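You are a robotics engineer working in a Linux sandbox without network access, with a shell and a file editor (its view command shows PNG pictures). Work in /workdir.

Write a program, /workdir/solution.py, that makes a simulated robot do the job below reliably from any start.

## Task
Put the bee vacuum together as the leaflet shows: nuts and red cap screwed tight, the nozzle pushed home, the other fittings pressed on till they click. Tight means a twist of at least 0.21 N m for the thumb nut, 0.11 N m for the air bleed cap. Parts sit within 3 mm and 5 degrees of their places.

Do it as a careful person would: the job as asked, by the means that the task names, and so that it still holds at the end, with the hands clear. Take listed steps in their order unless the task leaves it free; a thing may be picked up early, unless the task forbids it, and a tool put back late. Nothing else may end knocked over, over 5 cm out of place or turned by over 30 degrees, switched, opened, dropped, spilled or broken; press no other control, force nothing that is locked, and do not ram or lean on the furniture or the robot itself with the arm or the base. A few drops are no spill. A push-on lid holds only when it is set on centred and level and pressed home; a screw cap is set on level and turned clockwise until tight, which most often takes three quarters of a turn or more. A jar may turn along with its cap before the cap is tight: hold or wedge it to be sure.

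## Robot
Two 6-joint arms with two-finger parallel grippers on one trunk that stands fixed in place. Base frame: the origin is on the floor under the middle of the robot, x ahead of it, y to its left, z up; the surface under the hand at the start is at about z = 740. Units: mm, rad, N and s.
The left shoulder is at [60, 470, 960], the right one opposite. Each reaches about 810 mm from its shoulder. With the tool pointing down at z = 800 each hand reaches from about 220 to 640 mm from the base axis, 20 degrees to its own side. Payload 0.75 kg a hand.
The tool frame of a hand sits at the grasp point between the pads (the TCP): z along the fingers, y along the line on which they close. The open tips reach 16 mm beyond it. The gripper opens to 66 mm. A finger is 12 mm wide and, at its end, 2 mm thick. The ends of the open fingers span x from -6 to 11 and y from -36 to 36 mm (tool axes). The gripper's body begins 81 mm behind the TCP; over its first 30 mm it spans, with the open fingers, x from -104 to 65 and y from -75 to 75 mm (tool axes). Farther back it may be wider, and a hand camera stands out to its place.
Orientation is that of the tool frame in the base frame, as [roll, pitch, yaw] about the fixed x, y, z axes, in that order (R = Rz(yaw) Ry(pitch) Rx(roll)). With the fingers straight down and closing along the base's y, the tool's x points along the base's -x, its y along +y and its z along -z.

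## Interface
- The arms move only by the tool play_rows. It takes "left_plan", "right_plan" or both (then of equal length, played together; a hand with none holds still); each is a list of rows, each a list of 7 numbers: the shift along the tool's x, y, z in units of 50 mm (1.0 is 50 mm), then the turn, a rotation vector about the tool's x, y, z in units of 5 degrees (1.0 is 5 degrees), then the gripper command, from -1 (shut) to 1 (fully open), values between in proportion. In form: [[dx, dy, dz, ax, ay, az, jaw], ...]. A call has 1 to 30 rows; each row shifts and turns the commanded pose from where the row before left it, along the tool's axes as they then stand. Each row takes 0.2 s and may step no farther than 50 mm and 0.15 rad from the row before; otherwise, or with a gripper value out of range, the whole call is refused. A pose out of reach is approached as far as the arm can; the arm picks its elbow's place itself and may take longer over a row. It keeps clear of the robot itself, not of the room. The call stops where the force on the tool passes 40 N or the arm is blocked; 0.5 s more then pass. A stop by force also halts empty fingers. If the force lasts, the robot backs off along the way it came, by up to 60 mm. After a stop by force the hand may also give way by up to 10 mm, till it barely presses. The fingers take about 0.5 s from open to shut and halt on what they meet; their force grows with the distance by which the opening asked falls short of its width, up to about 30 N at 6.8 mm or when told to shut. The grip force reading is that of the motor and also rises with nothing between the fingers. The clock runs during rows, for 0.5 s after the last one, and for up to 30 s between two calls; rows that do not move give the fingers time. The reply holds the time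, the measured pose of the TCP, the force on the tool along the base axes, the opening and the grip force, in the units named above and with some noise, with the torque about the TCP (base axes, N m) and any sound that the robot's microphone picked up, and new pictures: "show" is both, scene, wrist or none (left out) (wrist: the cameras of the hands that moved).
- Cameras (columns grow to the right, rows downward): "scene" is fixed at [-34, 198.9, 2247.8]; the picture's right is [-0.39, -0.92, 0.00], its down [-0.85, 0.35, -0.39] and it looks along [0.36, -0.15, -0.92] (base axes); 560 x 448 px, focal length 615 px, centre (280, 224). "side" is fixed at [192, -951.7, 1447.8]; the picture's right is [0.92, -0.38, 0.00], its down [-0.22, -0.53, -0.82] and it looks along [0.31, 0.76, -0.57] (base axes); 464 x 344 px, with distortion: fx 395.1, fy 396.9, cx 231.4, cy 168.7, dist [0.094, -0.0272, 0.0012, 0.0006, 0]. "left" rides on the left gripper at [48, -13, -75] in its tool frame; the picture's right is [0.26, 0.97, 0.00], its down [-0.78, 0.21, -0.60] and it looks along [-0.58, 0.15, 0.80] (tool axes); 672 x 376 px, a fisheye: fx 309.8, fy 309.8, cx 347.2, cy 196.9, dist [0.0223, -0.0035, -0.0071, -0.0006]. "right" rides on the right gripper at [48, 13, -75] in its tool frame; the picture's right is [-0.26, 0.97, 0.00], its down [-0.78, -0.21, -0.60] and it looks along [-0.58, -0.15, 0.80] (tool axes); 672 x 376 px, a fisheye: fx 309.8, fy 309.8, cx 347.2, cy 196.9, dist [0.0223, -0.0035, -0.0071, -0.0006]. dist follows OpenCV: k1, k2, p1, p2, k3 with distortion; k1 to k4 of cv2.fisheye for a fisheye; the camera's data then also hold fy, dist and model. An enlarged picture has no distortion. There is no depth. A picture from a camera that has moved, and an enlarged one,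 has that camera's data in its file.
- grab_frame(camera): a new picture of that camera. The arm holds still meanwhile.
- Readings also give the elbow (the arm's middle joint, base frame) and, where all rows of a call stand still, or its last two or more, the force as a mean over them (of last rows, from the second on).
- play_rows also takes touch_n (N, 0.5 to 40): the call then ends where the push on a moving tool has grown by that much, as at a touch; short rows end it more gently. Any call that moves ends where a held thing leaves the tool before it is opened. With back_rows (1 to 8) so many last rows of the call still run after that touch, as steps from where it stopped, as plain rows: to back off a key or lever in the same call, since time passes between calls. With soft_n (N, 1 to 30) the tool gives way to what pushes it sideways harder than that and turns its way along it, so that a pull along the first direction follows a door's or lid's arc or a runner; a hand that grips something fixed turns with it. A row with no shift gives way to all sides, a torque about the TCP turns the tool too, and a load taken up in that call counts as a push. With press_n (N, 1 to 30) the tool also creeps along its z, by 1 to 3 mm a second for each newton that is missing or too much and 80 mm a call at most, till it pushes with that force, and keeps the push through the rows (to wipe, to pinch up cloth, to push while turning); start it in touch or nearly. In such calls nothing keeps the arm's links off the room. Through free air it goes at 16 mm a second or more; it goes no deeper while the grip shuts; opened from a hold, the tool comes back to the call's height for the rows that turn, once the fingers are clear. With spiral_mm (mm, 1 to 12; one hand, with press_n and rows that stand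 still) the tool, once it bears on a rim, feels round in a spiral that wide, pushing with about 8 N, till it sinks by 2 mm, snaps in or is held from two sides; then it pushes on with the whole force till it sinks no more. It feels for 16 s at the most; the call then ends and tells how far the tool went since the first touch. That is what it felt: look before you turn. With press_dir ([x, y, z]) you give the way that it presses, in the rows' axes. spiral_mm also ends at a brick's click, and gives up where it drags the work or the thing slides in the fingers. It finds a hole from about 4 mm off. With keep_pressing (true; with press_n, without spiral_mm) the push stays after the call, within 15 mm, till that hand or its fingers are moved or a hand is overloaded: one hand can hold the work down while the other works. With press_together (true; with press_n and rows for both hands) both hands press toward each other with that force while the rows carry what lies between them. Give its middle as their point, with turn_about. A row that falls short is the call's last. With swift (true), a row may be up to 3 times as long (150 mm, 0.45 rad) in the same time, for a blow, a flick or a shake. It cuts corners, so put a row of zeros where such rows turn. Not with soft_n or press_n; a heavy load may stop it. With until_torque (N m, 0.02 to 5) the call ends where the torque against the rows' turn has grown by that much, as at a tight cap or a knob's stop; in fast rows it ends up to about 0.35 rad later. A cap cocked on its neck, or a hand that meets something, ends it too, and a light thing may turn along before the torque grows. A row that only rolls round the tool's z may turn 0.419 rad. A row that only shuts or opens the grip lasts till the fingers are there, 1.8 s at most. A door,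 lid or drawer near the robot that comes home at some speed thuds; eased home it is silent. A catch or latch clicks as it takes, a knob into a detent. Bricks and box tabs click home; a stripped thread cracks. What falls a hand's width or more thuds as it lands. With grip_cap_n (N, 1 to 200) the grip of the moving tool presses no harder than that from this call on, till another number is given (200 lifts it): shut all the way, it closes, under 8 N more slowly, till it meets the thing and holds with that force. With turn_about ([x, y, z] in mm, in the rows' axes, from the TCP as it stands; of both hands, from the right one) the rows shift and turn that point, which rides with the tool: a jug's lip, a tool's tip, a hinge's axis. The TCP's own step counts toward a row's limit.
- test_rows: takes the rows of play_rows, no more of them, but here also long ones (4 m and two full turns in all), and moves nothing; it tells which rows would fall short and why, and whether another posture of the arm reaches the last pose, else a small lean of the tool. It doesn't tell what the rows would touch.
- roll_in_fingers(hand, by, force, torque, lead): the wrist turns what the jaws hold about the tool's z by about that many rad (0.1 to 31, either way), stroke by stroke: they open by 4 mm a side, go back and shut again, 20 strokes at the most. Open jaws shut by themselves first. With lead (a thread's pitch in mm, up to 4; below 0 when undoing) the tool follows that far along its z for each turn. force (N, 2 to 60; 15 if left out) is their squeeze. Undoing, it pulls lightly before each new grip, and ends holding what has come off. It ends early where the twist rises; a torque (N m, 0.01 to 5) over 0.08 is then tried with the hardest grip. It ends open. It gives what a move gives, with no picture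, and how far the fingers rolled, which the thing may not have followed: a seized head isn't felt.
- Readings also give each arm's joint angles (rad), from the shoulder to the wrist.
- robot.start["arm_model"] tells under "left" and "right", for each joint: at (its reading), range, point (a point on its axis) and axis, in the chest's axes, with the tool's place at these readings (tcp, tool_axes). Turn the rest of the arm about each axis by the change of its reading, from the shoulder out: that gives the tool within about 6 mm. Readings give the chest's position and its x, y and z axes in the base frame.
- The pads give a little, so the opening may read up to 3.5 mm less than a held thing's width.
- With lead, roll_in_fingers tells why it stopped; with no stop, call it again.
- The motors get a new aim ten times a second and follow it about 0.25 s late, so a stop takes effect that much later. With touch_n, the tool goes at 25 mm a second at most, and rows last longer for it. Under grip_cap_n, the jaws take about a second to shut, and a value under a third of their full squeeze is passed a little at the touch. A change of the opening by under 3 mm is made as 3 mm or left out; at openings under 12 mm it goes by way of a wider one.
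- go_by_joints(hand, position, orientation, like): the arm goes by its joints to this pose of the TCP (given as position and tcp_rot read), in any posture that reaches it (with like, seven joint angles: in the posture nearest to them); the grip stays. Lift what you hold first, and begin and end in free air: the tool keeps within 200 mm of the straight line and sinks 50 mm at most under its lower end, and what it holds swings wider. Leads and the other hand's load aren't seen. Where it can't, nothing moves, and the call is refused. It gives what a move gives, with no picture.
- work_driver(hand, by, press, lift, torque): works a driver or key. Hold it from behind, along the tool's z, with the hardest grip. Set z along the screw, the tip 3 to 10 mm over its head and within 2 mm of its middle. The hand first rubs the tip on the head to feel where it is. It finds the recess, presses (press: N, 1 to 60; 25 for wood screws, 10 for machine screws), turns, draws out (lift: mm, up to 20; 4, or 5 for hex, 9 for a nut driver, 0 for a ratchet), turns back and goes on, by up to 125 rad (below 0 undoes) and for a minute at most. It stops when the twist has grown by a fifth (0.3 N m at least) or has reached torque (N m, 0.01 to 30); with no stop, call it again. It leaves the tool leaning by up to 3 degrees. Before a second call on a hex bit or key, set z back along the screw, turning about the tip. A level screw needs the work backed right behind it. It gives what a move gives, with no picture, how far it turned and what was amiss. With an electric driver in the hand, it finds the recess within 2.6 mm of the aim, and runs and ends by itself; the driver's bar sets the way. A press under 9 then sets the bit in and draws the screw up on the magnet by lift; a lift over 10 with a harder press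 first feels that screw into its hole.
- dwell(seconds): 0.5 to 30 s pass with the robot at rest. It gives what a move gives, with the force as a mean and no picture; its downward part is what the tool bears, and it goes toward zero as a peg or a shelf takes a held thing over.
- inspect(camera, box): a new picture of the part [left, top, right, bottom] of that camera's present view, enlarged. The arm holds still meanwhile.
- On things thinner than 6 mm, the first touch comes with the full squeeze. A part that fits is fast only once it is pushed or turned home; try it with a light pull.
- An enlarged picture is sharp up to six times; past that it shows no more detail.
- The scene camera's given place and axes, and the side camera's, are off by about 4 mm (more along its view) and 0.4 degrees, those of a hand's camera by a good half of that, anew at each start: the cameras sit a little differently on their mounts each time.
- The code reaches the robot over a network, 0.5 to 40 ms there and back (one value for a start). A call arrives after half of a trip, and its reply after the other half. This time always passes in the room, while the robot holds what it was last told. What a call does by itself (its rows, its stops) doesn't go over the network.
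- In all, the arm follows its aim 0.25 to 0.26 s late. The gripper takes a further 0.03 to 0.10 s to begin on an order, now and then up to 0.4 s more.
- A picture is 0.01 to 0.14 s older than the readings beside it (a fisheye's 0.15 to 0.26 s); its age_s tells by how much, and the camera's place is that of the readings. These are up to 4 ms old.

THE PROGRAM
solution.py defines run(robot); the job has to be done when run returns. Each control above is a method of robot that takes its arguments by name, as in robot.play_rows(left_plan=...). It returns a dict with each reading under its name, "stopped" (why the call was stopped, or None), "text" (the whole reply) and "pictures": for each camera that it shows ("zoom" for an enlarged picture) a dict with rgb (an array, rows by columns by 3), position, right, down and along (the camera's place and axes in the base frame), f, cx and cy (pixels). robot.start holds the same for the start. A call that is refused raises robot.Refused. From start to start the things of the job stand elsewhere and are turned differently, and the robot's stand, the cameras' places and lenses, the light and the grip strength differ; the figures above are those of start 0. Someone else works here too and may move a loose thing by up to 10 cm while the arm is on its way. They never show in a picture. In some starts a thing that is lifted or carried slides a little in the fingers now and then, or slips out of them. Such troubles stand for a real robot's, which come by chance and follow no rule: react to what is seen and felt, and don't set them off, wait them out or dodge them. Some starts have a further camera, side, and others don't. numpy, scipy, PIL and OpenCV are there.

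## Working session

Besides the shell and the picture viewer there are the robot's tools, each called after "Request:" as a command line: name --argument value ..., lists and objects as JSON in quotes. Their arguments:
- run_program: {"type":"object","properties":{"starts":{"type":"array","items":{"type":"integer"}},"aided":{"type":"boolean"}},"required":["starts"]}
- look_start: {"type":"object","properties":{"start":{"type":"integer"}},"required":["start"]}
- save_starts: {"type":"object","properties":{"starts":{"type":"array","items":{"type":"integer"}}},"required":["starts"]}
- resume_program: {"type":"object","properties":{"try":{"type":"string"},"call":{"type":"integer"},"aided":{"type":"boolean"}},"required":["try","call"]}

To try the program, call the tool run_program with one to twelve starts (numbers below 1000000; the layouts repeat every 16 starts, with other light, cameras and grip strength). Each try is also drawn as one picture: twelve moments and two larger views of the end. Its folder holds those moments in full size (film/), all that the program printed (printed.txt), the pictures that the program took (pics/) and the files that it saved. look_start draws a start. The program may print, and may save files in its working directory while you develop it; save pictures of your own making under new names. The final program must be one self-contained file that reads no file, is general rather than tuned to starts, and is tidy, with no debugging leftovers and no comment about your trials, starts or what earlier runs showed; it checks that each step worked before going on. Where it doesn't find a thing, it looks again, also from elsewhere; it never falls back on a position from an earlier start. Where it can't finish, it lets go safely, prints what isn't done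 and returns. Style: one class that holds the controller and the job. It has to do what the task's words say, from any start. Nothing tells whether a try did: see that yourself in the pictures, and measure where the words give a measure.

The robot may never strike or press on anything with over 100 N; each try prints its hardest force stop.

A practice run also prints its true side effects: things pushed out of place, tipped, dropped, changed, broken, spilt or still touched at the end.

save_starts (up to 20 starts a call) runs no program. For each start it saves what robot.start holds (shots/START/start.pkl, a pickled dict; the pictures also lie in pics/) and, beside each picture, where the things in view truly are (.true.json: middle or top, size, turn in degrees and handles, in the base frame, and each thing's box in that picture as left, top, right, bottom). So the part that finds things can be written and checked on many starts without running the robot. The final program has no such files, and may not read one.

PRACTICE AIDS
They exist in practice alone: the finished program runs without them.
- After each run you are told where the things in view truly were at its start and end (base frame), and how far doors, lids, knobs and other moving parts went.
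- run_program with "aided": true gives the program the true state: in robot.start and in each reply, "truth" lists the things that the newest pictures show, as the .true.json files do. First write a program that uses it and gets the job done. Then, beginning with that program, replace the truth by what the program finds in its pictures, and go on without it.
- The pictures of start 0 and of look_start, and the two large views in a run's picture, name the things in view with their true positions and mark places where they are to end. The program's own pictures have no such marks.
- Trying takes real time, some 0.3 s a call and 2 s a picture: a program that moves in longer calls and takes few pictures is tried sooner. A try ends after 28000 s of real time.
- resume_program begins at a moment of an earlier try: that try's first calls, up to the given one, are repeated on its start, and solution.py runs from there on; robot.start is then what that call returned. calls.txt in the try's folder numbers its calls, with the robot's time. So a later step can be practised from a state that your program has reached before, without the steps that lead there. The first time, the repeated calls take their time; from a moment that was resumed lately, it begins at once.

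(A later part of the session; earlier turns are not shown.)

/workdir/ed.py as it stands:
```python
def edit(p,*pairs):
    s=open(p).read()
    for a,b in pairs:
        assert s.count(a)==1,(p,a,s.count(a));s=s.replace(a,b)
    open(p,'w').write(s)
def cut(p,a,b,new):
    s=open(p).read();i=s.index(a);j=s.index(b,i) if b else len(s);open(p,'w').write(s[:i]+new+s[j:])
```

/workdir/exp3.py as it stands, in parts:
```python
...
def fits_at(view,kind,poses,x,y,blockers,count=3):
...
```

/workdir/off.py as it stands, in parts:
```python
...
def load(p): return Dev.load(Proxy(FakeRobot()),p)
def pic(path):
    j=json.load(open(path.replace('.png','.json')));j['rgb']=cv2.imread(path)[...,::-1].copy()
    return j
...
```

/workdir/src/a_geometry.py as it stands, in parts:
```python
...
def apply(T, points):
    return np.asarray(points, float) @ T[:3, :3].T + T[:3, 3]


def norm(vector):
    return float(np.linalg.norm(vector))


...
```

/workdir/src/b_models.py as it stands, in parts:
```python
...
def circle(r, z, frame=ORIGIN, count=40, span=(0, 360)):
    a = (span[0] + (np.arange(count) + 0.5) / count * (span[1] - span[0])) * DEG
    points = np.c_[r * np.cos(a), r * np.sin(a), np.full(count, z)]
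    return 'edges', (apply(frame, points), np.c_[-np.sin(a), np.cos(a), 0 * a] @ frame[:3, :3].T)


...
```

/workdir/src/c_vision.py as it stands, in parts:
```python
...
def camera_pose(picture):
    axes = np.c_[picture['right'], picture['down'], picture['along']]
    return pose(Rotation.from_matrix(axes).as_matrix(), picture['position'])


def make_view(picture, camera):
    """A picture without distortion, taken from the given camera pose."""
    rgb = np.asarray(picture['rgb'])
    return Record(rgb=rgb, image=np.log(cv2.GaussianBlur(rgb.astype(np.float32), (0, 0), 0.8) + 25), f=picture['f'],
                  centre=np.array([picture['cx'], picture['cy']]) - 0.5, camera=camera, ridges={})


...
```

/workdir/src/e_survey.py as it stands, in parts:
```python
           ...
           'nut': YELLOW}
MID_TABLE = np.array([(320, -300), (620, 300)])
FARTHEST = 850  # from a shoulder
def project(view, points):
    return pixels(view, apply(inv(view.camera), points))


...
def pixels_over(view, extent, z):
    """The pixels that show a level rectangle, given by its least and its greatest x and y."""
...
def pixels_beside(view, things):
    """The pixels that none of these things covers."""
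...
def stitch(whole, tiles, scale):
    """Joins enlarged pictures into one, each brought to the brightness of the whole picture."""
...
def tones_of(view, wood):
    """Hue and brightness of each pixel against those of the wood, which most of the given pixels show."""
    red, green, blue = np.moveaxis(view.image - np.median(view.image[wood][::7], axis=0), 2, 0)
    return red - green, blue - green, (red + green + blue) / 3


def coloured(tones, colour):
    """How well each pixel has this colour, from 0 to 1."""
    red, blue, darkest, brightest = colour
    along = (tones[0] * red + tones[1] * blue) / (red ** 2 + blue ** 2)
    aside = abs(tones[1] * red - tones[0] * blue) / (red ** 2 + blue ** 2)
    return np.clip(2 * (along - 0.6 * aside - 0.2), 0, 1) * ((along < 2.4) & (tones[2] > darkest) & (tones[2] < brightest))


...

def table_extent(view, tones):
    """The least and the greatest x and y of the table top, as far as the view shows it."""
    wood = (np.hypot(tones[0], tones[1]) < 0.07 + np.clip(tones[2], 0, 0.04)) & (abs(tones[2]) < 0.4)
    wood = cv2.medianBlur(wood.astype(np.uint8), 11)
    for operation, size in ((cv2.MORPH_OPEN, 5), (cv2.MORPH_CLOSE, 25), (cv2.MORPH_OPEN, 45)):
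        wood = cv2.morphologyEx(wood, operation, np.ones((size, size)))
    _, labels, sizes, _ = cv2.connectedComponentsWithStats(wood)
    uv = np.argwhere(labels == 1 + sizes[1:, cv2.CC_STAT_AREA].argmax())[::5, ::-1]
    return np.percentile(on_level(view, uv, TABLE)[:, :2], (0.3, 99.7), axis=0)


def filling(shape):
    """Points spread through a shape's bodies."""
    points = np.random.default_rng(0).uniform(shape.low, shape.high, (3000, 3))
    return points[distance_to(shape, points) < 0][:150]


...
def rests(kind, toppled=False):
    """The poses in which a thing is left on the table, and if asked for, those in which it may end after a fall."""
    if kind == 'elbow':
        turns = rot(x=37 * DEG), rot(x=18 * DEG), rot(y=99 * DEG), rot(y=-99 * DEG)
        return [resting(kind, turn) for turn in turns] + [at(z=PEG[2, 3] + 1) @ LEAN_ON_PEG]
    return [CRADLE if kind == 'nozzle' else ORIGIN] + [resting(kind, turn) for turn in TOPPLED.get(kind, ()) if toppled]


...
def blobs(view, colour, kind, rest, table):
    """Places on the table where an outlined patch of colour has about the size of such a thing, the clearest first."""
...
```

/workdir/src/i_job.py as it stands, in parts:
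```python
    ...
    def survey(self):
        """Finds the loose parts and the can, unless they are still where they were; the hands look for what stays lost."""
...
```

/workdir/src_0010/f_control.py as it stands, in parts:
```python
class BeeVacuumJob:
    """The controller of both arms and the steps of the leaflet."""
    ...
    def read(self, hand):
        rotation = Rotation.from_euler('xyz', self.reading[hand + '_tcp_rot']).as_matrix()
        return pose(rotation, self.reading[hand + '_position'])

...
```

```bash
cd /workdir; ls runs/076_start7 runs/076_start7/pics | head -60; cat runs/076_start7/printed.txt | head -30; cat svtest.py; cat off.py; cat mont.py; nproc; free -g
```

```text
runs/076_start7:
calls.txt
ck_err40.pkl
film
film.png
log.jsonl
pics
printed.txt
solution.py

runs/076_start7/pics:
000_left.json
000_left.png
000_right.json
000_right.png
000_scene.json
000_scene.png
000_side.json
000_side.png
009_scene.json
009_scene.png
010_zoom.json
010_zoom.png
011_zoom.json
011_zoom.png
012_zoom.json
012_zoom.png
013_zoom.json
013_zoom.png
014_zoom.json
014_zoom.png
015_zoom.json
015_zoom.png
016_zoom.json
016_zoom.png
017_zoom.json
017_zoom.png
018_zoom.json
018_zoom.png
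021_zoom.json
021_zoom.png
024_zoom.json
024_zoom.png
027_zoom.json
027_zoom.png
030_zoom.json
030_zoom.png
034_zoom.json
034_zoom.png
038_zoom.json
038_zoom.png
041_zoom.json
041_zoom.png
044_zoom.json
044_zoom.png
047_zoom.json
047_zoom.png
051_zoom.json
051_zoom.png
054_scene.json
# 0 finding the parts: call 2 clock 2 cpu 0 ov0
!! call 40 ov0 survey the plate cannot be found
Trying again, since the plate cannot be found.
Trying again, since the plate cannot be found.
Trying again, since the plate cannot be found.
Trying again, since the plate cannot be found.
Trying again, since the plate cannot be found.
Giving up, since the plate cannot be found. Not done: finding the parts, calibrating the arms, cage, cage top, ring, placing the can, plate, nut 1, nut 2, nut 3, tightening nut 1, tightening nut 2, tightening nut 3, checking nut 1, checking nut 2, checking nut 3, cap, tightening the cap, filter, motor, battery, muffler, elbow, nozzle.
end: call 210 clock 1195.6 cpu 798
"""offline: the integrated survey on saved tiles, against the truth"""
exec(open('/workdir/off.py').read())
FILES=sorted(glob.glob('/workdir/runs/*/surv.pkl'))
want=[int(a) for a in sys.argv[1:]]
for f in FILES:
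    st=int(f.split('start')[1].split('/')[0]);n=st%16
    if want and n not in want: continue
    s=BeeVacuumJob.__new__(BeeVacuumJob);s.parts=[Record(kind=k,T=None,seat=ORIGIN,built=k=='can',fast=False,lost=True,sought=False) for k in(*COLOURS,'nut','nut','board')]
    s.table=None;s.arms={h:Record(held=None,grasp=None) for h in HANDS};s.scene_shift=np.zeros(3)
    w,tiles,truth=pickle.load(open(f,'rb'));p=stitch(w,tiles,3);s.scene_view=lambda:make_view(p,camera_pose(p));s.hand_views=lambda:iter(());t0=time.time()
    try: s.survey()
    except RuntimeError as e: print('  ',e)
    pickle.dump((s.parts,s.table),open(f'/tmp/sv{n}.pkl','wb'))
    truth=truth if isinstance(truth,list) else sum(truth.values(),[])
    out=[]
    for th in s.things:
        ts=[t for t in truth if NAMES.get(t['name'])==th.kind]
        if not ts: continue
        c=apply(th.T,CENTRE[th.kind]);t=min(ts,key=lambda t:norm(c-t['centre']));d=norm(c-t['centre'])
        if d>17: out.append(f"{th.kind} at {c[:2].round()} true {t['centre']}")
    print(st,n,'%.0fs'%(time.time()-t0),s.table.round().tolist(),[th.kind for th in s.parts if th.T is None],out,flush=True)
    cv2.imwrite(f'/tmp/sv{n}.jpg',p['rgb'][...,::-1])
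exec(open('/workdir/dev.py').read())
class FakeRobot:
    class Refused(Exception): pass
    start={}
def load(p): return Dev.load(Proxy(FakeRobot()),p)
def pic(path):
    j=json.load(open(path.replace('.png','.json')));j['rgb']=cv2.imread(path)[...,::-1].copy()
    return j
def hview(s,hand,path,width):
    p=pic(path);arm=s.arms[hand]
    read=joints(hand,camera_pose(p)@inv(arm.given_mount));v=make_view(p,forward(hand,read+arm.offset)@arm.mount)
    v.read,v.tool=read,forward(hand,read+arm.offset);v.fingers=(finger_model(width),v.tool);return v
import sys, cv2, numpy as np
out=sys.argv[1]; cols=int(sys.argv[2]); sc=float(sys.argv[3]); fs=sys.argv[4:]
ims=[cv2.imread(f) for f in fs]
ims=[cv2.resize(i,None,fx=sc,fy=sc,interpolation=cv2.INTER_CUBIC if sc>1 else cv2.INTER_AREA) for i in ims]
H=max(i.shape[0] for i in ims); W=max(i.shape[1] for i in ims)
rows=(len(ims)+cols-1)//cols
M=np.zeros((rows*H,cols*W,3),np.uint8)
for k,i in enumerate(ims):
    cv2.putText(i,'/'.join(fs[k].split('/')[-3:]).replace('/pics','').replace('.png',''),(3,12),0,0.42,(0,255,255),1)
    M[k//cols*H:k//cols*H+i.shape[0],k%cols*W:k%cols*W+i.shape[1]]=i
cv2.imwrite(out,M)
2
               total        used        free      shared  buff/cache   available
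Mem:               3           0           3           0           0           3
Swap:              0           0           0
```

```bash
cd /workdir; cat src/c_vision.py
```

```text
# ---------------------------------------------------------------- fitting models to pictures

def camera_pose(picture):
    axes = np.c_[picture['right'], picture['down'], picture['along']]
    return pose(Rotation.from_matrix(axes).as_matrix(), picture['position'])


def make_view(picture, camera):
    """A picture without distortion, taken from the given camera pose."""
    rgb = np.asarray(picture['rgb'])
    return Record(rgb=rgb, image=np.log(cv2.GaussianBlur(rgb.astype(np.float32), (0, 0), 0.8) + 25), f=picture['f'],
                  centre=np.array([picture['cx'], picture['cy']]) - 0.5, camera=camera, ridges={})


def pixels(view, points):
    """Where points, given in the camera's axes, lie in the picture."""
    return view.centre + view.f * points[..., :2] / np.maximum(points[..., 2:], 1)


def in_picture(view, uv, margin=3):
    return np.all((uv > margin) & (uv < np.array(view.image.shape[1::-1]) - 1 - margin), axis=-1)


def outline(shape, eye):
    """Points and directions of a shape's edges as seen from eye, and which of them exist from there."""
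    points, tangents = [p for p, _ in shape.edges], [t for _, t in shape.edges]
    exists = [np.ones(len(p), bool) for p in points]
    for r0, z0, r1, z1, frame, count in shape.flanks:
        x, y, z = apply(inv(frame), eye)
        cosine = (r0 + (r1 - r0) / (z1 - z0) * (z - z0)) / max(np.hypot(x, y), 1e-6)
        for side in (1, -1):
            a = np.arctan2(y, x) + side * np.arccos(np.clip(cosine, -1, 1))
            p, t = line((r0 * np.cos(a), r0 * np.sin(a), z0), (r1 * np.cos(a), r1 * np.sin(a), z1), frame, count)[1]
            points.append(p)
            tangents.append(t)
            exists.append(np.full(count, abs(cosine) < 0.95))
    return np.vstack(points), np.vstack(tangents), np.concatenate(exists)


def hidden_by(shape, points, eye, margin=0.25):
    """Which of the points the shape's bodies hide from eye; all in the shape's axes."""
    hidden = np.zeros(len(points), bool)
    for outer, inner, z0, z1, frame in shape.tubes:
        p = apply(frame, points)
        ray = apply(frame, eye) - p
        rise = np.where(abs(ray[:, 2]) < 1e-6, 1e-6, ray[:, 2])
        a, b = (z0 + margin - p[:, 2]) / rise, (z1 - margin - p[:, 2]) / rise
        enter, leave = np.maximum(np.minimum(a, b), 0), np.minimum(np.maximum(a, b), 1)
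        nearest = np.clip(-(p[:, :2] * ray[:, :2]).sum(1) / ((ray[:, :2] ** 2).sum(1) + 1e-9), enter, leave)
        r = [np.hypot(*(p[:, :2] + t[:, None] * ray[:, :2]).T) for t in (enter, leave, nearest)]
        hidden |= (leave > enter) & (r[2] < outer - margin) & (np.maximum(r[0], r[1]) > inner + margin)
    for normals, limits in shape.solids:
        slope = (eye - points) @ normals.T
        slope = np.where(abs(slope) < 1e-6, 1e-6, slope)
        t = (limits - margin - points @ normals.T) / slope
        hidden |= np.where(slope < 0, t, 0).max(1, initial=0) < np.where(slope > 0, t, 1).min(1, initial=1)
    return hidden


def visible_edges(view, shape, T, blockers=()):
    """The edge points of a shape at pose T that the view shows, with their pixels and normals there."""
    seen = inv(view.camera) @ T
    eye = inv(seen)[:3, 3]
    points, tangents, shown = outline(shape, eye)
    local = apply(seen, points)
    uv = pixels(view, local)
    shown &= (local[:, 2] > 10) & in_picture(view, uv) & ~hidden_by(shape, points, eye)
    for other, place in blockers:
        shown &= ~hidden_by(other, apply(inv(place) @ T, points), apply(inv(place), view.camera[:3, 3]), -0.3)
    along = pixels(view, local + 0.1 * tangents @ seen[:3, :3].T) - uv
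    along /= np.linalg.norm(along, axis=1)[:, None] + 1e-9
    return points[shown], uv[shown], np.c_[-along[:, 1], along[:, 0]][shown]


def nearest_edges(view, uv, normals, reach):
    """Signed distance from each pixel to the picture's edge along its normal, and that edge's weight."""
    steps = np.arange(-int(reach) - 3, int(reach) + 4)
    profile = 0
    for aside in (-2, 0, 2):
        spots = uv[:, None] + steps[:, None] * normals[:, None] + aside * normals[:, None, ::-1] * (1, -1)
        profile = profile + cv2.remap(view.image, spots.astype(np.float32), None, cv2.INTER_LINEAR,
                                      borderMode=cv2.BORDER_REPLICATE) / 3
    slope = np.linalg.norm(profile[:, 2:] - profile[:, :-2], axis=2)
    middle = slope[:, 1:-1]
    peaks = (middle >= slope[:, :-2]) & (middle > slope[:, 2:]) & (middle > 0.045)
    score = peaks * np.sqrt(np.minimum(middle, 0.5)) * np.exp(-0.5 * (steps[2:-2] / (0.6 * reach)) ** 2)
    best, rows = score.argmax(1) + 1, np.arange(len(uv))
    before, top, after = slope[rows, best - 1], slope[rows, best], slope[rows, best + 1]
    shift = np.clip(0.5 * (before - after) / np.minimum(before - 2 * top + after, -1e-6), -0.5, 0.5)
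    return steps[1:-1][best] + shift, np.where(score.max(1) > 0, np.minimum(top / 0.15, 1), 0)


def ridge_maps(view, blur):
    """Edge strength of the half-size picture for eight directions, spread over so many of its pixels."""
    if blur not in view.ridges:
        if blur:
            maps = [cv2.GaussianBlur(cv2.dilate(m, np.ones((blur, blur))), (0, 0), 0.5 + blur / 2) for m in ridge_maps(view, 0)]
        else:
            small = cv2.resize(view.image, None, fx=0.5, fy=0.5, interpolation=cv2.INTER_AREA)
            gx, gy = cv2.Sobel(small, -1, 1, 0) / 4, cv2.Sobel(small, -1, 0, 1) / 4
            xx, xy, yy = (gx * gx).sum(2), (gx * gy).sum(2), (gy * gy).sum(2)
            strength = np.sqrt(xx + yy) + 1e-6
            maps = [np.minimum(strength / 0.35, 1) * ((xx * c * c + 2 * xy * c * s + yy * s * s) / strength ** 2) ** 4
                    for c, s in zip(np.cos(np.arange(8) * np.pi / 8), np.sin(np.arange(8) * np.pi / 8))]
        view.ridges[blur] = np.array(maps, np.float32)
    return view.ridges[blur]


def shifts(xs, ys, zs=(0,), yaws=(0,)):
    """All combinations of these shifts and turns about z, as poses."""
    x, y, z, yaw = np.array(np.meshgrid(xs, ys, zs, yaws), float).reshape(4, -1)
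    result = np.tile(np.eye(4), (len(x), 1, 1))
    result[:, :3, 3] = np.c_[x, y, z]
    result[:, 0, 0] = result[:, 1, 1] = np.cos(yaw)
    result[:, 1, 0], result[:, 0, 1] = np.sin(yaw), -np.sin(yaw)
    return result


def span(half, pitch):
    count = int(np.ceil(half / pitch))
    return np.arange(-count, count + 1) * pitch


def search(view, shape, T, candidates, blockers=(), blur=3):
    """The one among candidate poses near T whose edges agree best with the picture, and its score."""
    points, _, normals = visible_edges(view, shape, T, blockers)
    if len(points) < 8:
        return T, 0.0
    every, maps = 1 + len(points) // 250, ridge_maps(view, int(np.clip(blur / 1.5, 1, 9)) | 1)
    points, normals = points[::every], normals[::every]
    direction = np.round(np.arctan2(normals[:, 1], normals[:, 0]) / (np.pi / 8)).astype(int) % 8
    scores = []
    for first in range(0, len(candidates), 1000):
        seen = inv(view.camera) @ candidates[first:first + 1000]
        uv = pixels(view, points @ seen[:, :3, :3].transpose(0, 2, 1) + seen[:, None, :3, 3])
        inside = in_picture(view, uv)
        uv = np.where(inside[..., None], uv / 2, 0).astype(int)
        scores.append(np.where(inside, maps[direction, uv[..., 1], uv[..., 0]], 0.12).mean(1))
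    scores = np.concatenate(scores)
    return candidates[scores.argmax()], float(scores.max())


def around(T, within, pitch, heights=(0,), yaws=(0,)):
    """Poses on a level grid about pose T, raised by each of the heights and turned by each of the yaws."""
    return pose(None, T[:3, 3]) @ shifts(span(within, pitch), span(within, pitch), heights, yaws) @ pose(T[:3, :3])


def fit(view, shape, T, doubt, blockers=(), reaches=(12, 8, 5, 3, 2.5), prior=None):
    """Draws a shape's pose onto the picture's edges. doubt: how far, along the base's axes, it may be from the prior."""
    prior = T if prior is None else prior
    axes = np.kron(np.eye(2), prior[:3, :3]) / np.array(doubt, float)[:, None]
    firmness = axes.T @ axes
    for reach in reaches:
        points, uv, normals = visible_edges(view, shape, T, blockers)
        if len(points) < 8:
            return Record(T=T, share=0.0, count=0, information=np.zeros((6, 6)))
        rough = shape.rough * view.f / norm(apply(T, points.mean(0)) - view.camera[:3, 3])
        distance, weight = nearest_edges(view, uv, normals, reach + 1.5 * rough)
        wanted = (uv * normals).sum(1) + distance
        for round_ in range(4):
            seen = inv(view.camera) @ T
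            local = apply(seen, points)
            miss = wanted - (pixels(view, local) * normals).sum(1)
            pull = view.f / local[:, 2:] * np.c_[normals, -(normals * local[:, :2]).sum(1) / local[:, 2]] @ seen[:3, :3]
            jacobian = np.c_[pull, np.cross(points, pull)]
            trust = weight / (1 + (miss / max(0.6 + 2 * rough, 0.6 * reach / (1 + round_))) ** 2) / 4
            information = jacobian.T @ (jacobian * trust[:, None])
            T = T @ step(np.linalg.solve(information + firmness, jacobian.T @ (trust * miss) + firmness @ gap(T, prior)))
    agree = (abs(miss) < 1.3 + 1.3 * rough) & (weight > 0)
    return Record(T=T, share=float(agree.mean()), count=int(agree.sum()), information=information)


def evidence(found):
    """The edge points that bear a fit out, less twice those that don't."""
    return found.count * (3 - 2 / max(found.share, 0.1))


def best_fit(view, shape, T, doubt, blockers=()):
    """Fits from several distances, since edges that lie close together are easily mistaken for one another.

    A small part hardly shows how it leans, so it is turned only if that fits clearly better."""
    ray, best = apply(T, (shape.low + shape.high) / 2) - view.camera[:3, 3], None
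    small = norm(shape.high - shape.low) < 70 and doubt[3] > 0.01
    starts = ((0, 6), (0, 14), (0.015, 10), (-0.015, 10), (0.035, 10), (-0.035, 10))
    for doubt, gain in [((*doubt[:3], 0.002, 0.002, doubt[5]), 0.02), (doubt, 0.06)] if small else [(doubt, 0.02)]:
        for nearer, reach in starts:
            found = fit(view, shape, pose(None, -nearer * ray) @ T, doubt, blockers, (reach, reach, 5, 3, 2.5), T)
            best = found if best is None or found.share > best.share + gain else best
            if best.share > 0.88:
                return best
    return best
```

```bash
cd /workdir; cat > sv2.py <<'EOF'
"""offline survey on the tiles in a run's pics: sv2.py rundir [first scene index]"""
exec(open('/workdir/off.py').read())
def tiles_of(d,k=0):
    sc=sorted(glob.glob(d+'/pics/*_scene.png'))[1:]
    sc=[f for f in sc if os.path.exists(f.replace('scene','zoom').replace('/%s_'%f.split('/')[-1].split('_')[0],'/%03d_'%(int(f.split('/')[-1].split('_')[0])+9)))]
    f=sc[k];n=int(f.split('/')[-1].split('_')[0])
    return pic(f),[pic(d+'/pics/%03d_zoom.png'%(n+i)) for i in range(1,10)]
def fresh():
    s=BeeVacuumJob.__new__(BeeVacuumJob);s.parts=[Record(kind=k,T=None,seat=ORIGIN,built=k=='can',fast=False,lost=True,sought=False) for k in(*COLOURS,'nut','nut','board')]
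    s.table=None;s.arms={h:Record(held=None,grasp=None) for h in HANDS};s.scene_shift=np.zeros(3);return s
EOF
cat > /tmp/a.py <<'EOF'
exec(open('/workdir/sv2.py').read())
w,t=tiles_of('/workdir/runs/076_start7');p=stitch(w,t,3);v=make_view(p,camera_pose(p))
s=load('/workdir/runs/076_start7/ck_err40.pkl')
im=p['rgb'].copy()
for th in s.things:
    u=project(v,apply(th.T,SHAPES[th.kind].points))
    for q in u[::3]: cv2.circle(im,(int(q[0]),int(q[1])),1,(255,0,255),-1)
    cv2.putText(im,th.kind,tuple(int(a) for a in u.mean(0)),0,.6,(0,0,0),2)
cv2.imwrite('/tmp/o.jpg',im[200:1250,300:1500,::-1]);print(s.table,s.robot.truth['plate'])
EOF
python /tmp/a.py
```

```text
[[ 215.8  -295.36]
 [ 911.62  517.97]] [{'name': 'vacuum top plate', 'centre': [334.0, -382.0, 753.0], 'size': [207.0, 193.0, 26.0], 'yaw': -91.0, 'tilt': 0, 'foot_top_z': [740.0, 766.0]}]
```

View /tmp/o.jpg

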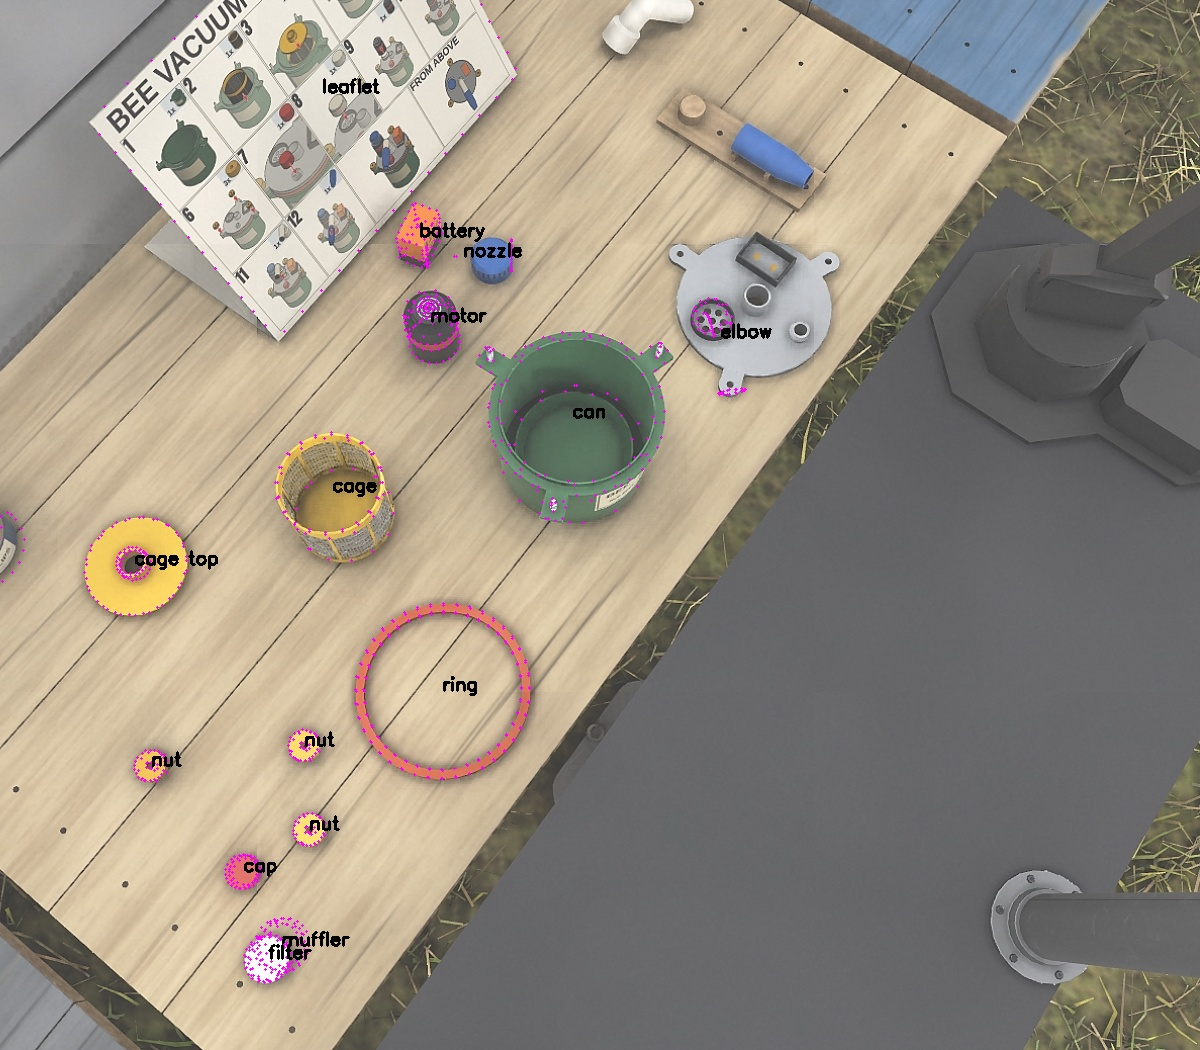

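```bash
cd /workdir; cat > /tmp/a.py <<'EOF'
exec(open('/workdir/sv2.py').read())
os.makedirs('/tmp/st',exist_ok=True)
sets={}
for f in sorted(glob.glob('/workdir/runs/*/surv.pkl')):
    st=int(f.split('start')[1].split('/')[0]);w,t,truth=pickle.load(open(f,'rb'));sets[st]=(w,t,truth if isinstance(truth,list) else sum(truth.values(),[]))
for d in sorted(glob.glob('/workdir/runs/07[46]_start*')):
    st=int(d.split('start')[1])
    if st in sets: continue
    w,t=tiles_of(d);ck=sorted(glob.glob(d+'/ck_*.pkl'))[0];truth=sum(pickle.load(open(ck,'rb'))[3].values(),[]);sets[st]=(w,t,truth)
for st,(w,t,truth) in sorted(sets.items(),key=lambda a:(a[0]%16,a[0])):
    p=stitch(w,t,3);pickle.dump((p,truth),open(f'/tmp/st/{st}.pkl','wb'));v=make_view(p,camera_pose(p));e=table_extent(v,tones_of(v,pixels_over(v,MID_TABLE,TABLE)))
    c=np.array([t['centre'][:2] for t in truth if t['name'] in NAMES])
    print(st,st%16,e.round().tolist(),(e[1]-e[0]).round(),c.min(0),c.max(0))
    im=p['rgb'].copy();cv2.polylines(im,[project(v,np.array([(e[a,0],e[b,1],TABLE) for a,b in((0,0),(0,1),(1,1),(1,0))])).astype(np.int32)],True,(255,0,255),4)
    cv2.imwrite(f'/tmp/st/{st%16:02d}_{st}.jpg',im[...,::-1])
EOF
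python /tmp/a.py; python mont.py /tmp/o.jpg 6 0.19 /tmp/st/*.jpg
```

```text
0 0 [[219.0, -680.0], [944.0, 562.0]] [ 725. 1243.] [ 302. -545.] [682. 467.]
16 0 [[257.0, -673.0], [955.0, 575.0]] [ 699. 1248.] [ 302. -545.] [682. 467.]
1 1 [[249.0, -789.0], [942.0, 447.0]] [ 693. 1236.] [ 300. -671.] [671. 336.]
17 1 [[267.0, -771.0], [955.0, 461.0]] [ 687. 1232.] [ 300. -671.] [671. 336.]
2 2 [[235.0, -534.0], [951.0, 710.0]] [ 715. 1244.] [ 316. -436.] [711. 626.]
18 2 [[265.0, -529.0], [954.0, 704.0]] [ 688. 1233.] [ 316. -436.] [711. 627.]
3 3 [[251.0, -829.0], [955.0, 417.0]] [ 704. 1245.] [ 307. -764.] [655. 331.]
19 3 [[239.0, -826.0], [960.0, 413.0]] [ 720. 1239.] [ 307. -764.] [655. 331.]
4 4 [[270.0, -740.0], [966.0, 503.0]] [ 697. 1242.] [ 268. -667.] [684. 396.]
5 5 [[203.0, -484.0], [897.0, 766.0]] [ 695. 1250.] [ 242. -416.] [638. 672.]
21 5 [[153.0, -489.0], [915.0, 778.0]] [ 762. 1267.] [ 242. -416.] [638. 672.]
6 6 [[182.0, -631.0], [844.0, 643.0]] [ 663. 1274.] [ 255. -566.] [574. 411.]
22 6 [[182.0, -637.0], [866.0, 603.0]] [ 684. 1240.] [ 255. -566.] [574. 411.]
7 7 [[216.0, -295.0], [912.0, 518.0]] [696. 813.] [ 303. -601.] [649. 422.]
23 7 [[203.0, -739.0], [897.0, 507.0]] [ 694. 1246.] [ 303. -601.] [648. 422.]
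8 8 [[254.0, -765.0], [955.0, 478.0]] [ 701. 1243.] [ 311. -694.] [689. 380.]
24 8 [[251.0, -784.0], [957.0, 463.0]] [ 706. 1247.] [ 311. -694.] [689. 380.]
9 9 [[216.0, -480.0], [991.0, 758.0]] [ 776. 1238.] [ 249. -322.] [675. 674.]
25 9 [[217.0, -474.0], [907.0, 759.0]] [ 690. 1233.] [ 249. -322.] [675. 674.]
10 10 [[204.0, -689.0], [908.0, 598.0]] [ 704. 1288.] [ 253. -589.] [637. 412.]
26 10 [[213.0, -669.0], [903.0, 601.0]] [ 690. 1271.] [ 253. -589.] [637. 412.]
11 11 [[251.0, -582.0], [947.0, 661.0]] [ 695. 1243.] [ 355. -479.] [747. 542.]
27 11 [[271.0, -578.0], [969.0, 665.0]] [ 699. 1242.] [ 354. -479.] [747. 542.]
12 12 [[193.0, -682.0], [893.0, 564.0]] [ 700. 1247.] [ 288. -573.] [640. 513.]
13 13 [[222.0, -684.0], [914.0, 555.0]] [ 691. 1238.] [ 243. -618.] [629. 405.]
29 13 [[205.0, -695.0], [900.0, 555.0]] [ 696. 1250.] [ 243. -618.] [629. 405.]
14 14 [[291.0, -732.0], [1006.0, 512.0]] [ 714. 1244.] [ 366. -659.] [716. 383.]
15 15 [[238.0, -738.0], [953.0, 503.0]] [ 715. 1241.] [ 312. -534.] [698. 291.]
```

View /tmp/o.jpg

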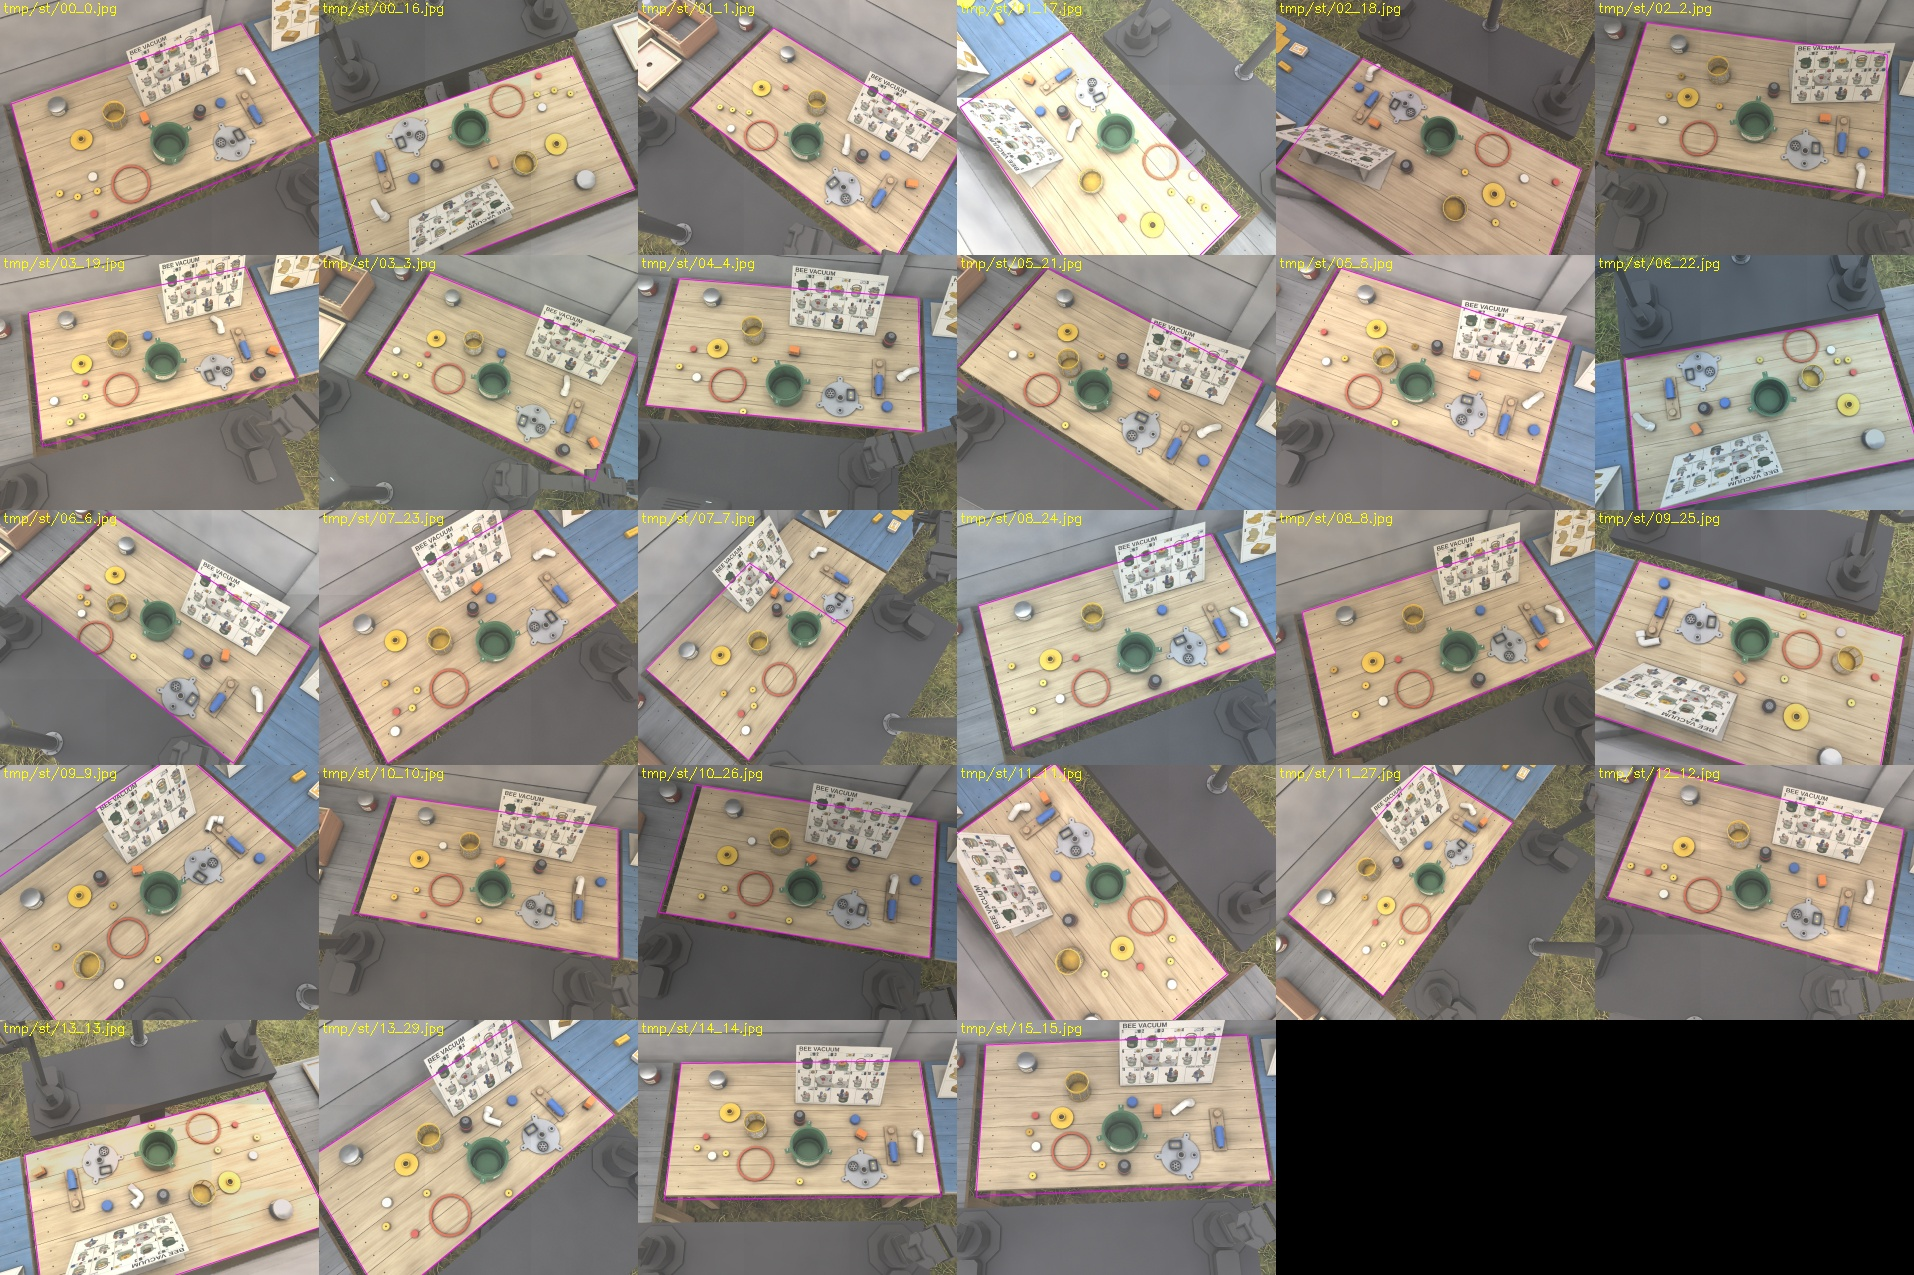

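```bash
cd /workdir; cp -r src src_0115; python - <<'EOF'
from ed import *
s=open('src/e_survey.py').read()
a=s.index('def table_extent');b=s.index('def filling')
s=s[:a]+'''def table_extent(view, tones):
    """The least and the greatest x and y of the table top: a rectangle of its size that holds the most wood."""
    wood = (np.hypot(tones[0], tones[1]) < 0.07 + np.clip(tones[2], 0, 0.04)) & (abs(tones[2]) < 0.4)
    spots = np.moveaxis(np.mgrid[0:1300:5, -1100:1100:5, TABLE:TABLE + 1][..., 0], 0, 2)
    uv = project(view, spots.reshape(-1, 3)).reshape(*spots.shape[:2], 2)
    wood = cv2.remap(np.float32(wood) - 0.4, np.float32(uv), None, cv2.INTER_NEAREST)
    held = cv2.blur(wood, tuple(TABLE_SIZE[::-1] // 5), borderType=cv2.BORDER_CONSTANT)
    middle = spots.reshape(-1, 3)[held.argmax(), :2]
    return np.array([middle - TABLE_SIZE / 2, middle + TABLE_SIZE / 2])


'''+s[b:]
s=s.replace("MID_TABLE = ","TABLE_SIZE = np.array([695, 1245])\nMID_TABLE = ")
open('src/e_survey.py','w').write(s)
EOF
cat > svall.py <<'EOF'
exec(open('/workdir/sv2.py').read())
_spot=spot;LOGS=[]
def spot(view,colour,kind,*a):
    r=_spot(view,colour,kind,*a);LOGS.append((kind,r));return r
for st in map(int,sys.argv[1:]):
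    p,truth=pickle.load(open(f'/tmp/st/{st}.pkl','rb'));s=fresh();s.scene_view=lambda:make_view(p,camera_pose(p));s.hand_views=lambda:iter(());t0=time.time();LOGS.clear()
    try: s.survey()
    except RuntimeError as e: print('  ',e)
    out=[]
    for th in s.things:
        ts=[t for t in truth if NAMES.get(t['name'])==th.kind]
        if not ts: continue
        c=apply(th.T,CENTRE[th.kind]);t=min(ts,key=lambda t:norm(c-t['centre']));d=norm(c-t['centre'])
        if d>17: out.append(f"{th.kind} at {c[:2].round()} true {t['centre']}")
    pickle.dump((s.parts,s.table),open(f'/tmp/st/r{st}.pkl','wb'))
    print(st,'%.0fs'%(time.time()-t0),s.table[0].round().tolist(),out,' '.join('%s:%s'%(k[:3],'-' if r is None else '%.0f/%.0f'%(100*r.share,100*r.colour)) for k,r in LOGS if r is None or r.quality<1.12),flush=True)
EOF
(python svall.py 7 23 0 16 1 17 2 18 3 19 4 5 21 6 > /tmp/s1.txt &  python svall.py 22 8 24 9 25 10 26 11 27 12 13 29 14 15 > /tmp/s2.txt; wait); cat /tmp/s1.txt /tmp/s2.txt
```

```text
7 9s [212.0, -728.0] [] cag:84/52
23 11s [202.0, -738.0] [] cag:90/53
0 24s [242.0, -682.0] ['elbow at [718. -68.] true [656.0, -545.0, 761.0]'] tin:72/85 cag:88/45 elb:76/48
16 11s [258.0, -672.0] [] cag:86/53
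1 10s [252.0, -792.0] [] tin:65/81 cag:79/41
17 39s [268.0, -778.0] [] tin:- cag:73/61 mot:94/45 fil:81/47
2 10s [252.0, -538.0] [] tin:75/79 cag:87/39
18 10s [262.0, -538.0] [] tin:-
3 10s [262.0, -828.0] [] cag:83/38
19 11s [262.0, -832.0] [] cag:83/39
4 11s [272.0, -742.0] [] tin:79/81 cag:83/38
5 10s [208.0, -488.0] [] tin:70/74 cag:79/45
21 11s [208.0, -482.0] [] tin:77/74 cag:85/45
6 9s [172.0, -632.0] [] rin:80/77 tin:72/81 cag:78/41
22 12s [178.0, -642.0] [] tin:72/84 cag:81/44
8 11s [258.0, -768.0] [] cag:96/38
24 11s [258.0, -788.0] [] tin:75/88 cag:89/43 fil:71/100
9 10s [218.0, -482.0] [] tin:75/84 fil:73/97
25 11s [212.0, -482.0] [] tin:77/64 cag:69/49
10 11s [208.0, -692.0] [] cag:92/40
26 10s [212.0, -678.0] [] tin:68/80 cag:92/48
11 9s [252.0, -582.0] [] tin:- fil:69/98
27 8s [268.0, -578.0] [] cag:87/41 nut:91/26
12 11s [198.0, -682.0] [] tin:78/83
13 25s [222.0, -688.0] [] tin:68/84 cag:78/39 nut:98/27 nut:-
29 10s [202.0, -698.0] [] cag:88/45
14 10s [302.0, -732.0] [] cag:85/44
15 12s [258.0, -742.0] [] tin:73/88
```

```bash
cd /workdir; grep -v "^Trying\|heard" runs/076_start2/printed.txt | tail -32 | cut -c1-170; grep -v "heard" runs/076_start3/printed.txt | head -42 | cut -c1-170
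```

```text
   measured nut (array([ 92.91, -34.52, 131.53]), 'lean 0.1')
!! call 696 ov161 screw_tight the nut is tight before it is down
# 15 checking nut 3: call 711 clock 1077 cpu 68 ov161
   measured nut (array([ 92.58, -33.92, 130.03]), 'lean 0.2')
# 16 cap: call 732 clock 1106 cpu 70 ov167
 take cap left at [377. 628. 740.] lean 0 tilt 0 merit 5.5 call 732
   width 28.0 grasp off [-0.1 -0.1  1.7 -0.  -0.1  0.3]
   TRUE on can cap [  0.3 -55.8 131. ] tilt 0 yaw -167
# 17 tightening the cap: call 768 clock 1161 cpu 72 ov178
  [788 play_rows] stopped in row 8 (left hand): the torque grew by the amount asked; the commanded pose is now the measured one
   measured cap (array([  0.01, -56.87, 128.52]), 'lean 0.1')
   TRUE on can cap [ -0.  -56.5 129. ] tilt 0 yaw 151
# 18 filter: call 802 clock 1212 cpu 74 ov186
 take filter left at [432. 495. 740.] lean 0 tilt 0 merit 4.6 call 802
   width 37.4 grasp off [ 0.8 -0.1 -0.5 -0.1 -0.5  0.4]
   inserted, short -0.2 clicks 1
   measured filter (array([-45.15,  23.34, 129.  ]), 'lean 0.3')
   TRUE on can filter [-45.4  23.3 129. ] tilt 0 yaw 52
# 19 motor: call 840 clock 1258 cpu 76 ov196
!! call 840 ov196 put_on>fetch no hand can bring the motor to its place
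# 19 motor: call 854 clock 1272 cpu 78 ov196
!! call 854 ov196 put_on>fetch no hand can bring the motor to its place
# 19 motor: call 864 clock 1272 cpu 79 ov196
!! call 864 ov196 put_on>fetch no hand can bring the motor to its place
# 19 motor: call 874 clock 1272 cpu 81 ov196
!! call 874 ov196 put_on>fetch no hand can bring the motor to its place
# 19 motor: call 884 clock 1272 cpu 82 ov196
!! call 884 ov196 put_on>fetch no hand can bring the motor to its place
# 19 motor: call 894 clock 1272 cpu 83 ov196
!! call 894 ov196 put_on>fetch no hand can bring the motor to its place
Giving up, since no hand can bring the motor to its place. Not done: motor, battery, muffler, elbow, nozzle.
end: call 894 clock 1271.8 cpu 83
# 0 finding the parts: call 2 clock 2 cpu 1 ov0
   truth can [483.0, -210.0, 808.0] yaw -90.0 tilt 0 mine-true [ 1.72  2.65 -0.09] dyaw -0.1
   truth plate [378.0, -470.0, 753.0] yaw 93.0 tilt 0 mine-true [0.48 3.39 0.13] dyaw 0.1
   truth nut [321.0, 214.0, 748.0] yaw -138.0 tilt 0 mine-true [ 2.99  3.2  -0.  ] 
   truth nut [409.0, 184.0, 748.0] yaw 47.0 tilt 0 mine-true [ 2.32  2.41 -0.  ] 
   truth nut [307.0, 272.0, 748.0] yaw -3.0 tilt 0 mine-true [ 3.15  3.32 -0.  ] 
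# 1 calibrating the arms: call 17 clock 18 cpu 10 ov0
   truth can [483.0, -210.0, 808.0] yaw -90.0 tilt 0 mine-true [ 5.67 -3.34 -0.09] dyaw -0.5
   truth plate [378.0, -470.0, 753.0] yaw 93.0 tilt 0 mine-true [ 2.99 -0.94  0.13] dyaw -0.3
   truth nut [321.0, 214.0, 748.0] yaw -138.0 tilt 0 mine-true [ 6.55 -2.04 -0.  ] 
   truth nut [409.0, 184.0, 748.0] yaw 47.0 tilt 0 mine-true [ 5.88 -2.83 -0.  ] 
   truth nut [307.0, 272.0, 748.0] yaw -3.0 tilt 0 mine-true [ 6.71 -1.93 -0.  ] 
# 2 cage: call 53 clock 135 cpu 24 ov13
 shift cage right to [ 575. -394.]
 take cage right at [631. -30. 740.] lean 0 tilt 44 merit 3.7 call 53
   width 1.6 grasp off [-0.7  1.3 -0.8 -0.4 -0.1  0.5]
 take cage right at [ 576. -394.  740.] lean 0 tilt 0 merit 5.6 call 84
   width 2.0 grasp off [ 2.4 -0.6 -2.4 -0.1  0.3 -0.3]
   inserted, short -1.4 clicks 0
   measured cage (array([ 0.91, -0.99,  4.37]), 'lean 0.4')
   TRUE on can cage [ 0.  -0.5  6. ] tilt 0 yaw -175
# 3 cage top: call 133 clock 242 cpu 33 ov30
 shift cage top left to [ 320. -124.]
 take cage top left at [588. 174. 740.] lean 0 tilt 24 merit 5.4 call 133
   width 28.0 grasp off [ 0.8 -0.1  0.5 -0.1  0.1 -0. ]
 take cage top right at [ 322. -125.  740.] lean 0 tilt 0 merit 5.9 call 164
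   width 28.4 grasp off [ 0.9 -0.1  0.7 -0.6 -0.9  0.1]
   inserted, short -0.1 clicks 1
   measured cage top (array([ 0.25, -1.02, 99.56]), 'lean 0.2')
   TRUE on can cage top [  0.   -0.5 100. ] tilt 0 yaw 132
# 4 ring: call 215 clock 359 cpu 40 ov46
 take ring right at [415.  11. 740.] lean 0 tilt 0 merit 4.9 call 217
   ?? REPLAN [416.4    8.98 736.6 ]
!! call 219 ov48 put_on>fetch>bring_can the ring is in the way of the can
Trying again, since the ring is in the way of the can.
# 4 ring: call 234 clock 390 cpu 43 ov48
!! call 234 ov48 put_on>fetch>bring_can the ring is in the way of the can
Trying again, since the ring is in the way of the can.
# 4 ring: call 244 clock 390 cpu 45 ov48
!! call 244 ov48 put_on>fetch>bring_can the ring is in the way of the can
Trying again, since the ring is in the way of the can.
# 4 ring: call 254 clock 390 cpu 47 ov48
```

```bash
cd /workdir; cat > /tmp/a.py <<'EOF'
exec(open('/workdir/sv2.py').read())
st=int(sys.argv[1])
p,truth=pickle.load(open(f'/tmp/st/{st}.pkl','rb'));v=make_view(p,camera_pose(p))
parts,table=pickle.load(open(f'/tmp/st/r{st}.pkl','rb'))
im=p['rgb'].copy()
for th in parts:
    if th.T is None: continue
    u=project(v,apply(th.T,SHAPES[th.kind].points))
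    for q in u[::2]: cv2.circle(im,(int(q[0]),int(q[1])),1,(255,0,255),-1)
cv2.imwrite('/tmp/o.jpg',im[50:750,650:1550,::-1])
tones=tones_of(v,pixels_over(v,table,TABLE));others=[t for t in parts if t.kind in list(COLOURS)[:8]]
col=coloured(tones,PALE)*pixels_beside(v,others)
for x,y in blobs(v,col,'elbow',rests('elbow')[0],table):
    print(round(x),round(y),[(round(f.share,2),f.count,f.T[:3,3].round()) for f in fits_at(v,'elbow',rests('elbow'),x,y,[])])
EOF
python /tmp/a.py 0
```

```text
903 -104 [(0.54, 94, array([904., -58., 749.])), (0.53, 92, array([ 921., -124.,  749.])), (0.4, 70, array([ 889., -144.,  746.]))]
742 -386 [(0.52, 94, array([ 782., -395.,  746.])), (0.44, 83, array([ 755., -381.,  750.])), (0.45, 87, array([ 752., -380.,  746.]))]
905 -179 [(0.58, 123, array([ 948., -209.,  763.])), (0.58, 101, array([ 912., -146.,  749.])), (0.59, 114, array([ 932., -192.,  749.]))]
870 -442 [(0.59, 102, array([ 846., -461.,  749.])), (0.56, 93, array([ 893., -475.,  753.])), (0.58, 101, array([ 836., -458.,  746.]))]
909 -273 [(0.51, 93, array([ 948., -306.,  763.])), (0.57, 114, array([ 958., -302.,  763.])), (0.54, 93, array([ 865., -206.,  752.]))]
761 -413 [(0.49, 91, array([ 785., -429.,  746.])), (0.54, 107, array([ 732., -372.,  762.])), (0.5, 87, array([ 739., -415.,  749.]))]
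905 -445 [(0.57, 99, array([ 848., -462.,  749.])), (0.44, 74, array([ 896., -413.,  753.])), (0.56, 97, array([ 846., -462.,  746.]))]
686 -85 [(0.64, 137, array([751., -98., 763.])), (0.64, 136, array([751., -97., 763.])), (0.68, 117, array([730., -43., 762.]))]
```

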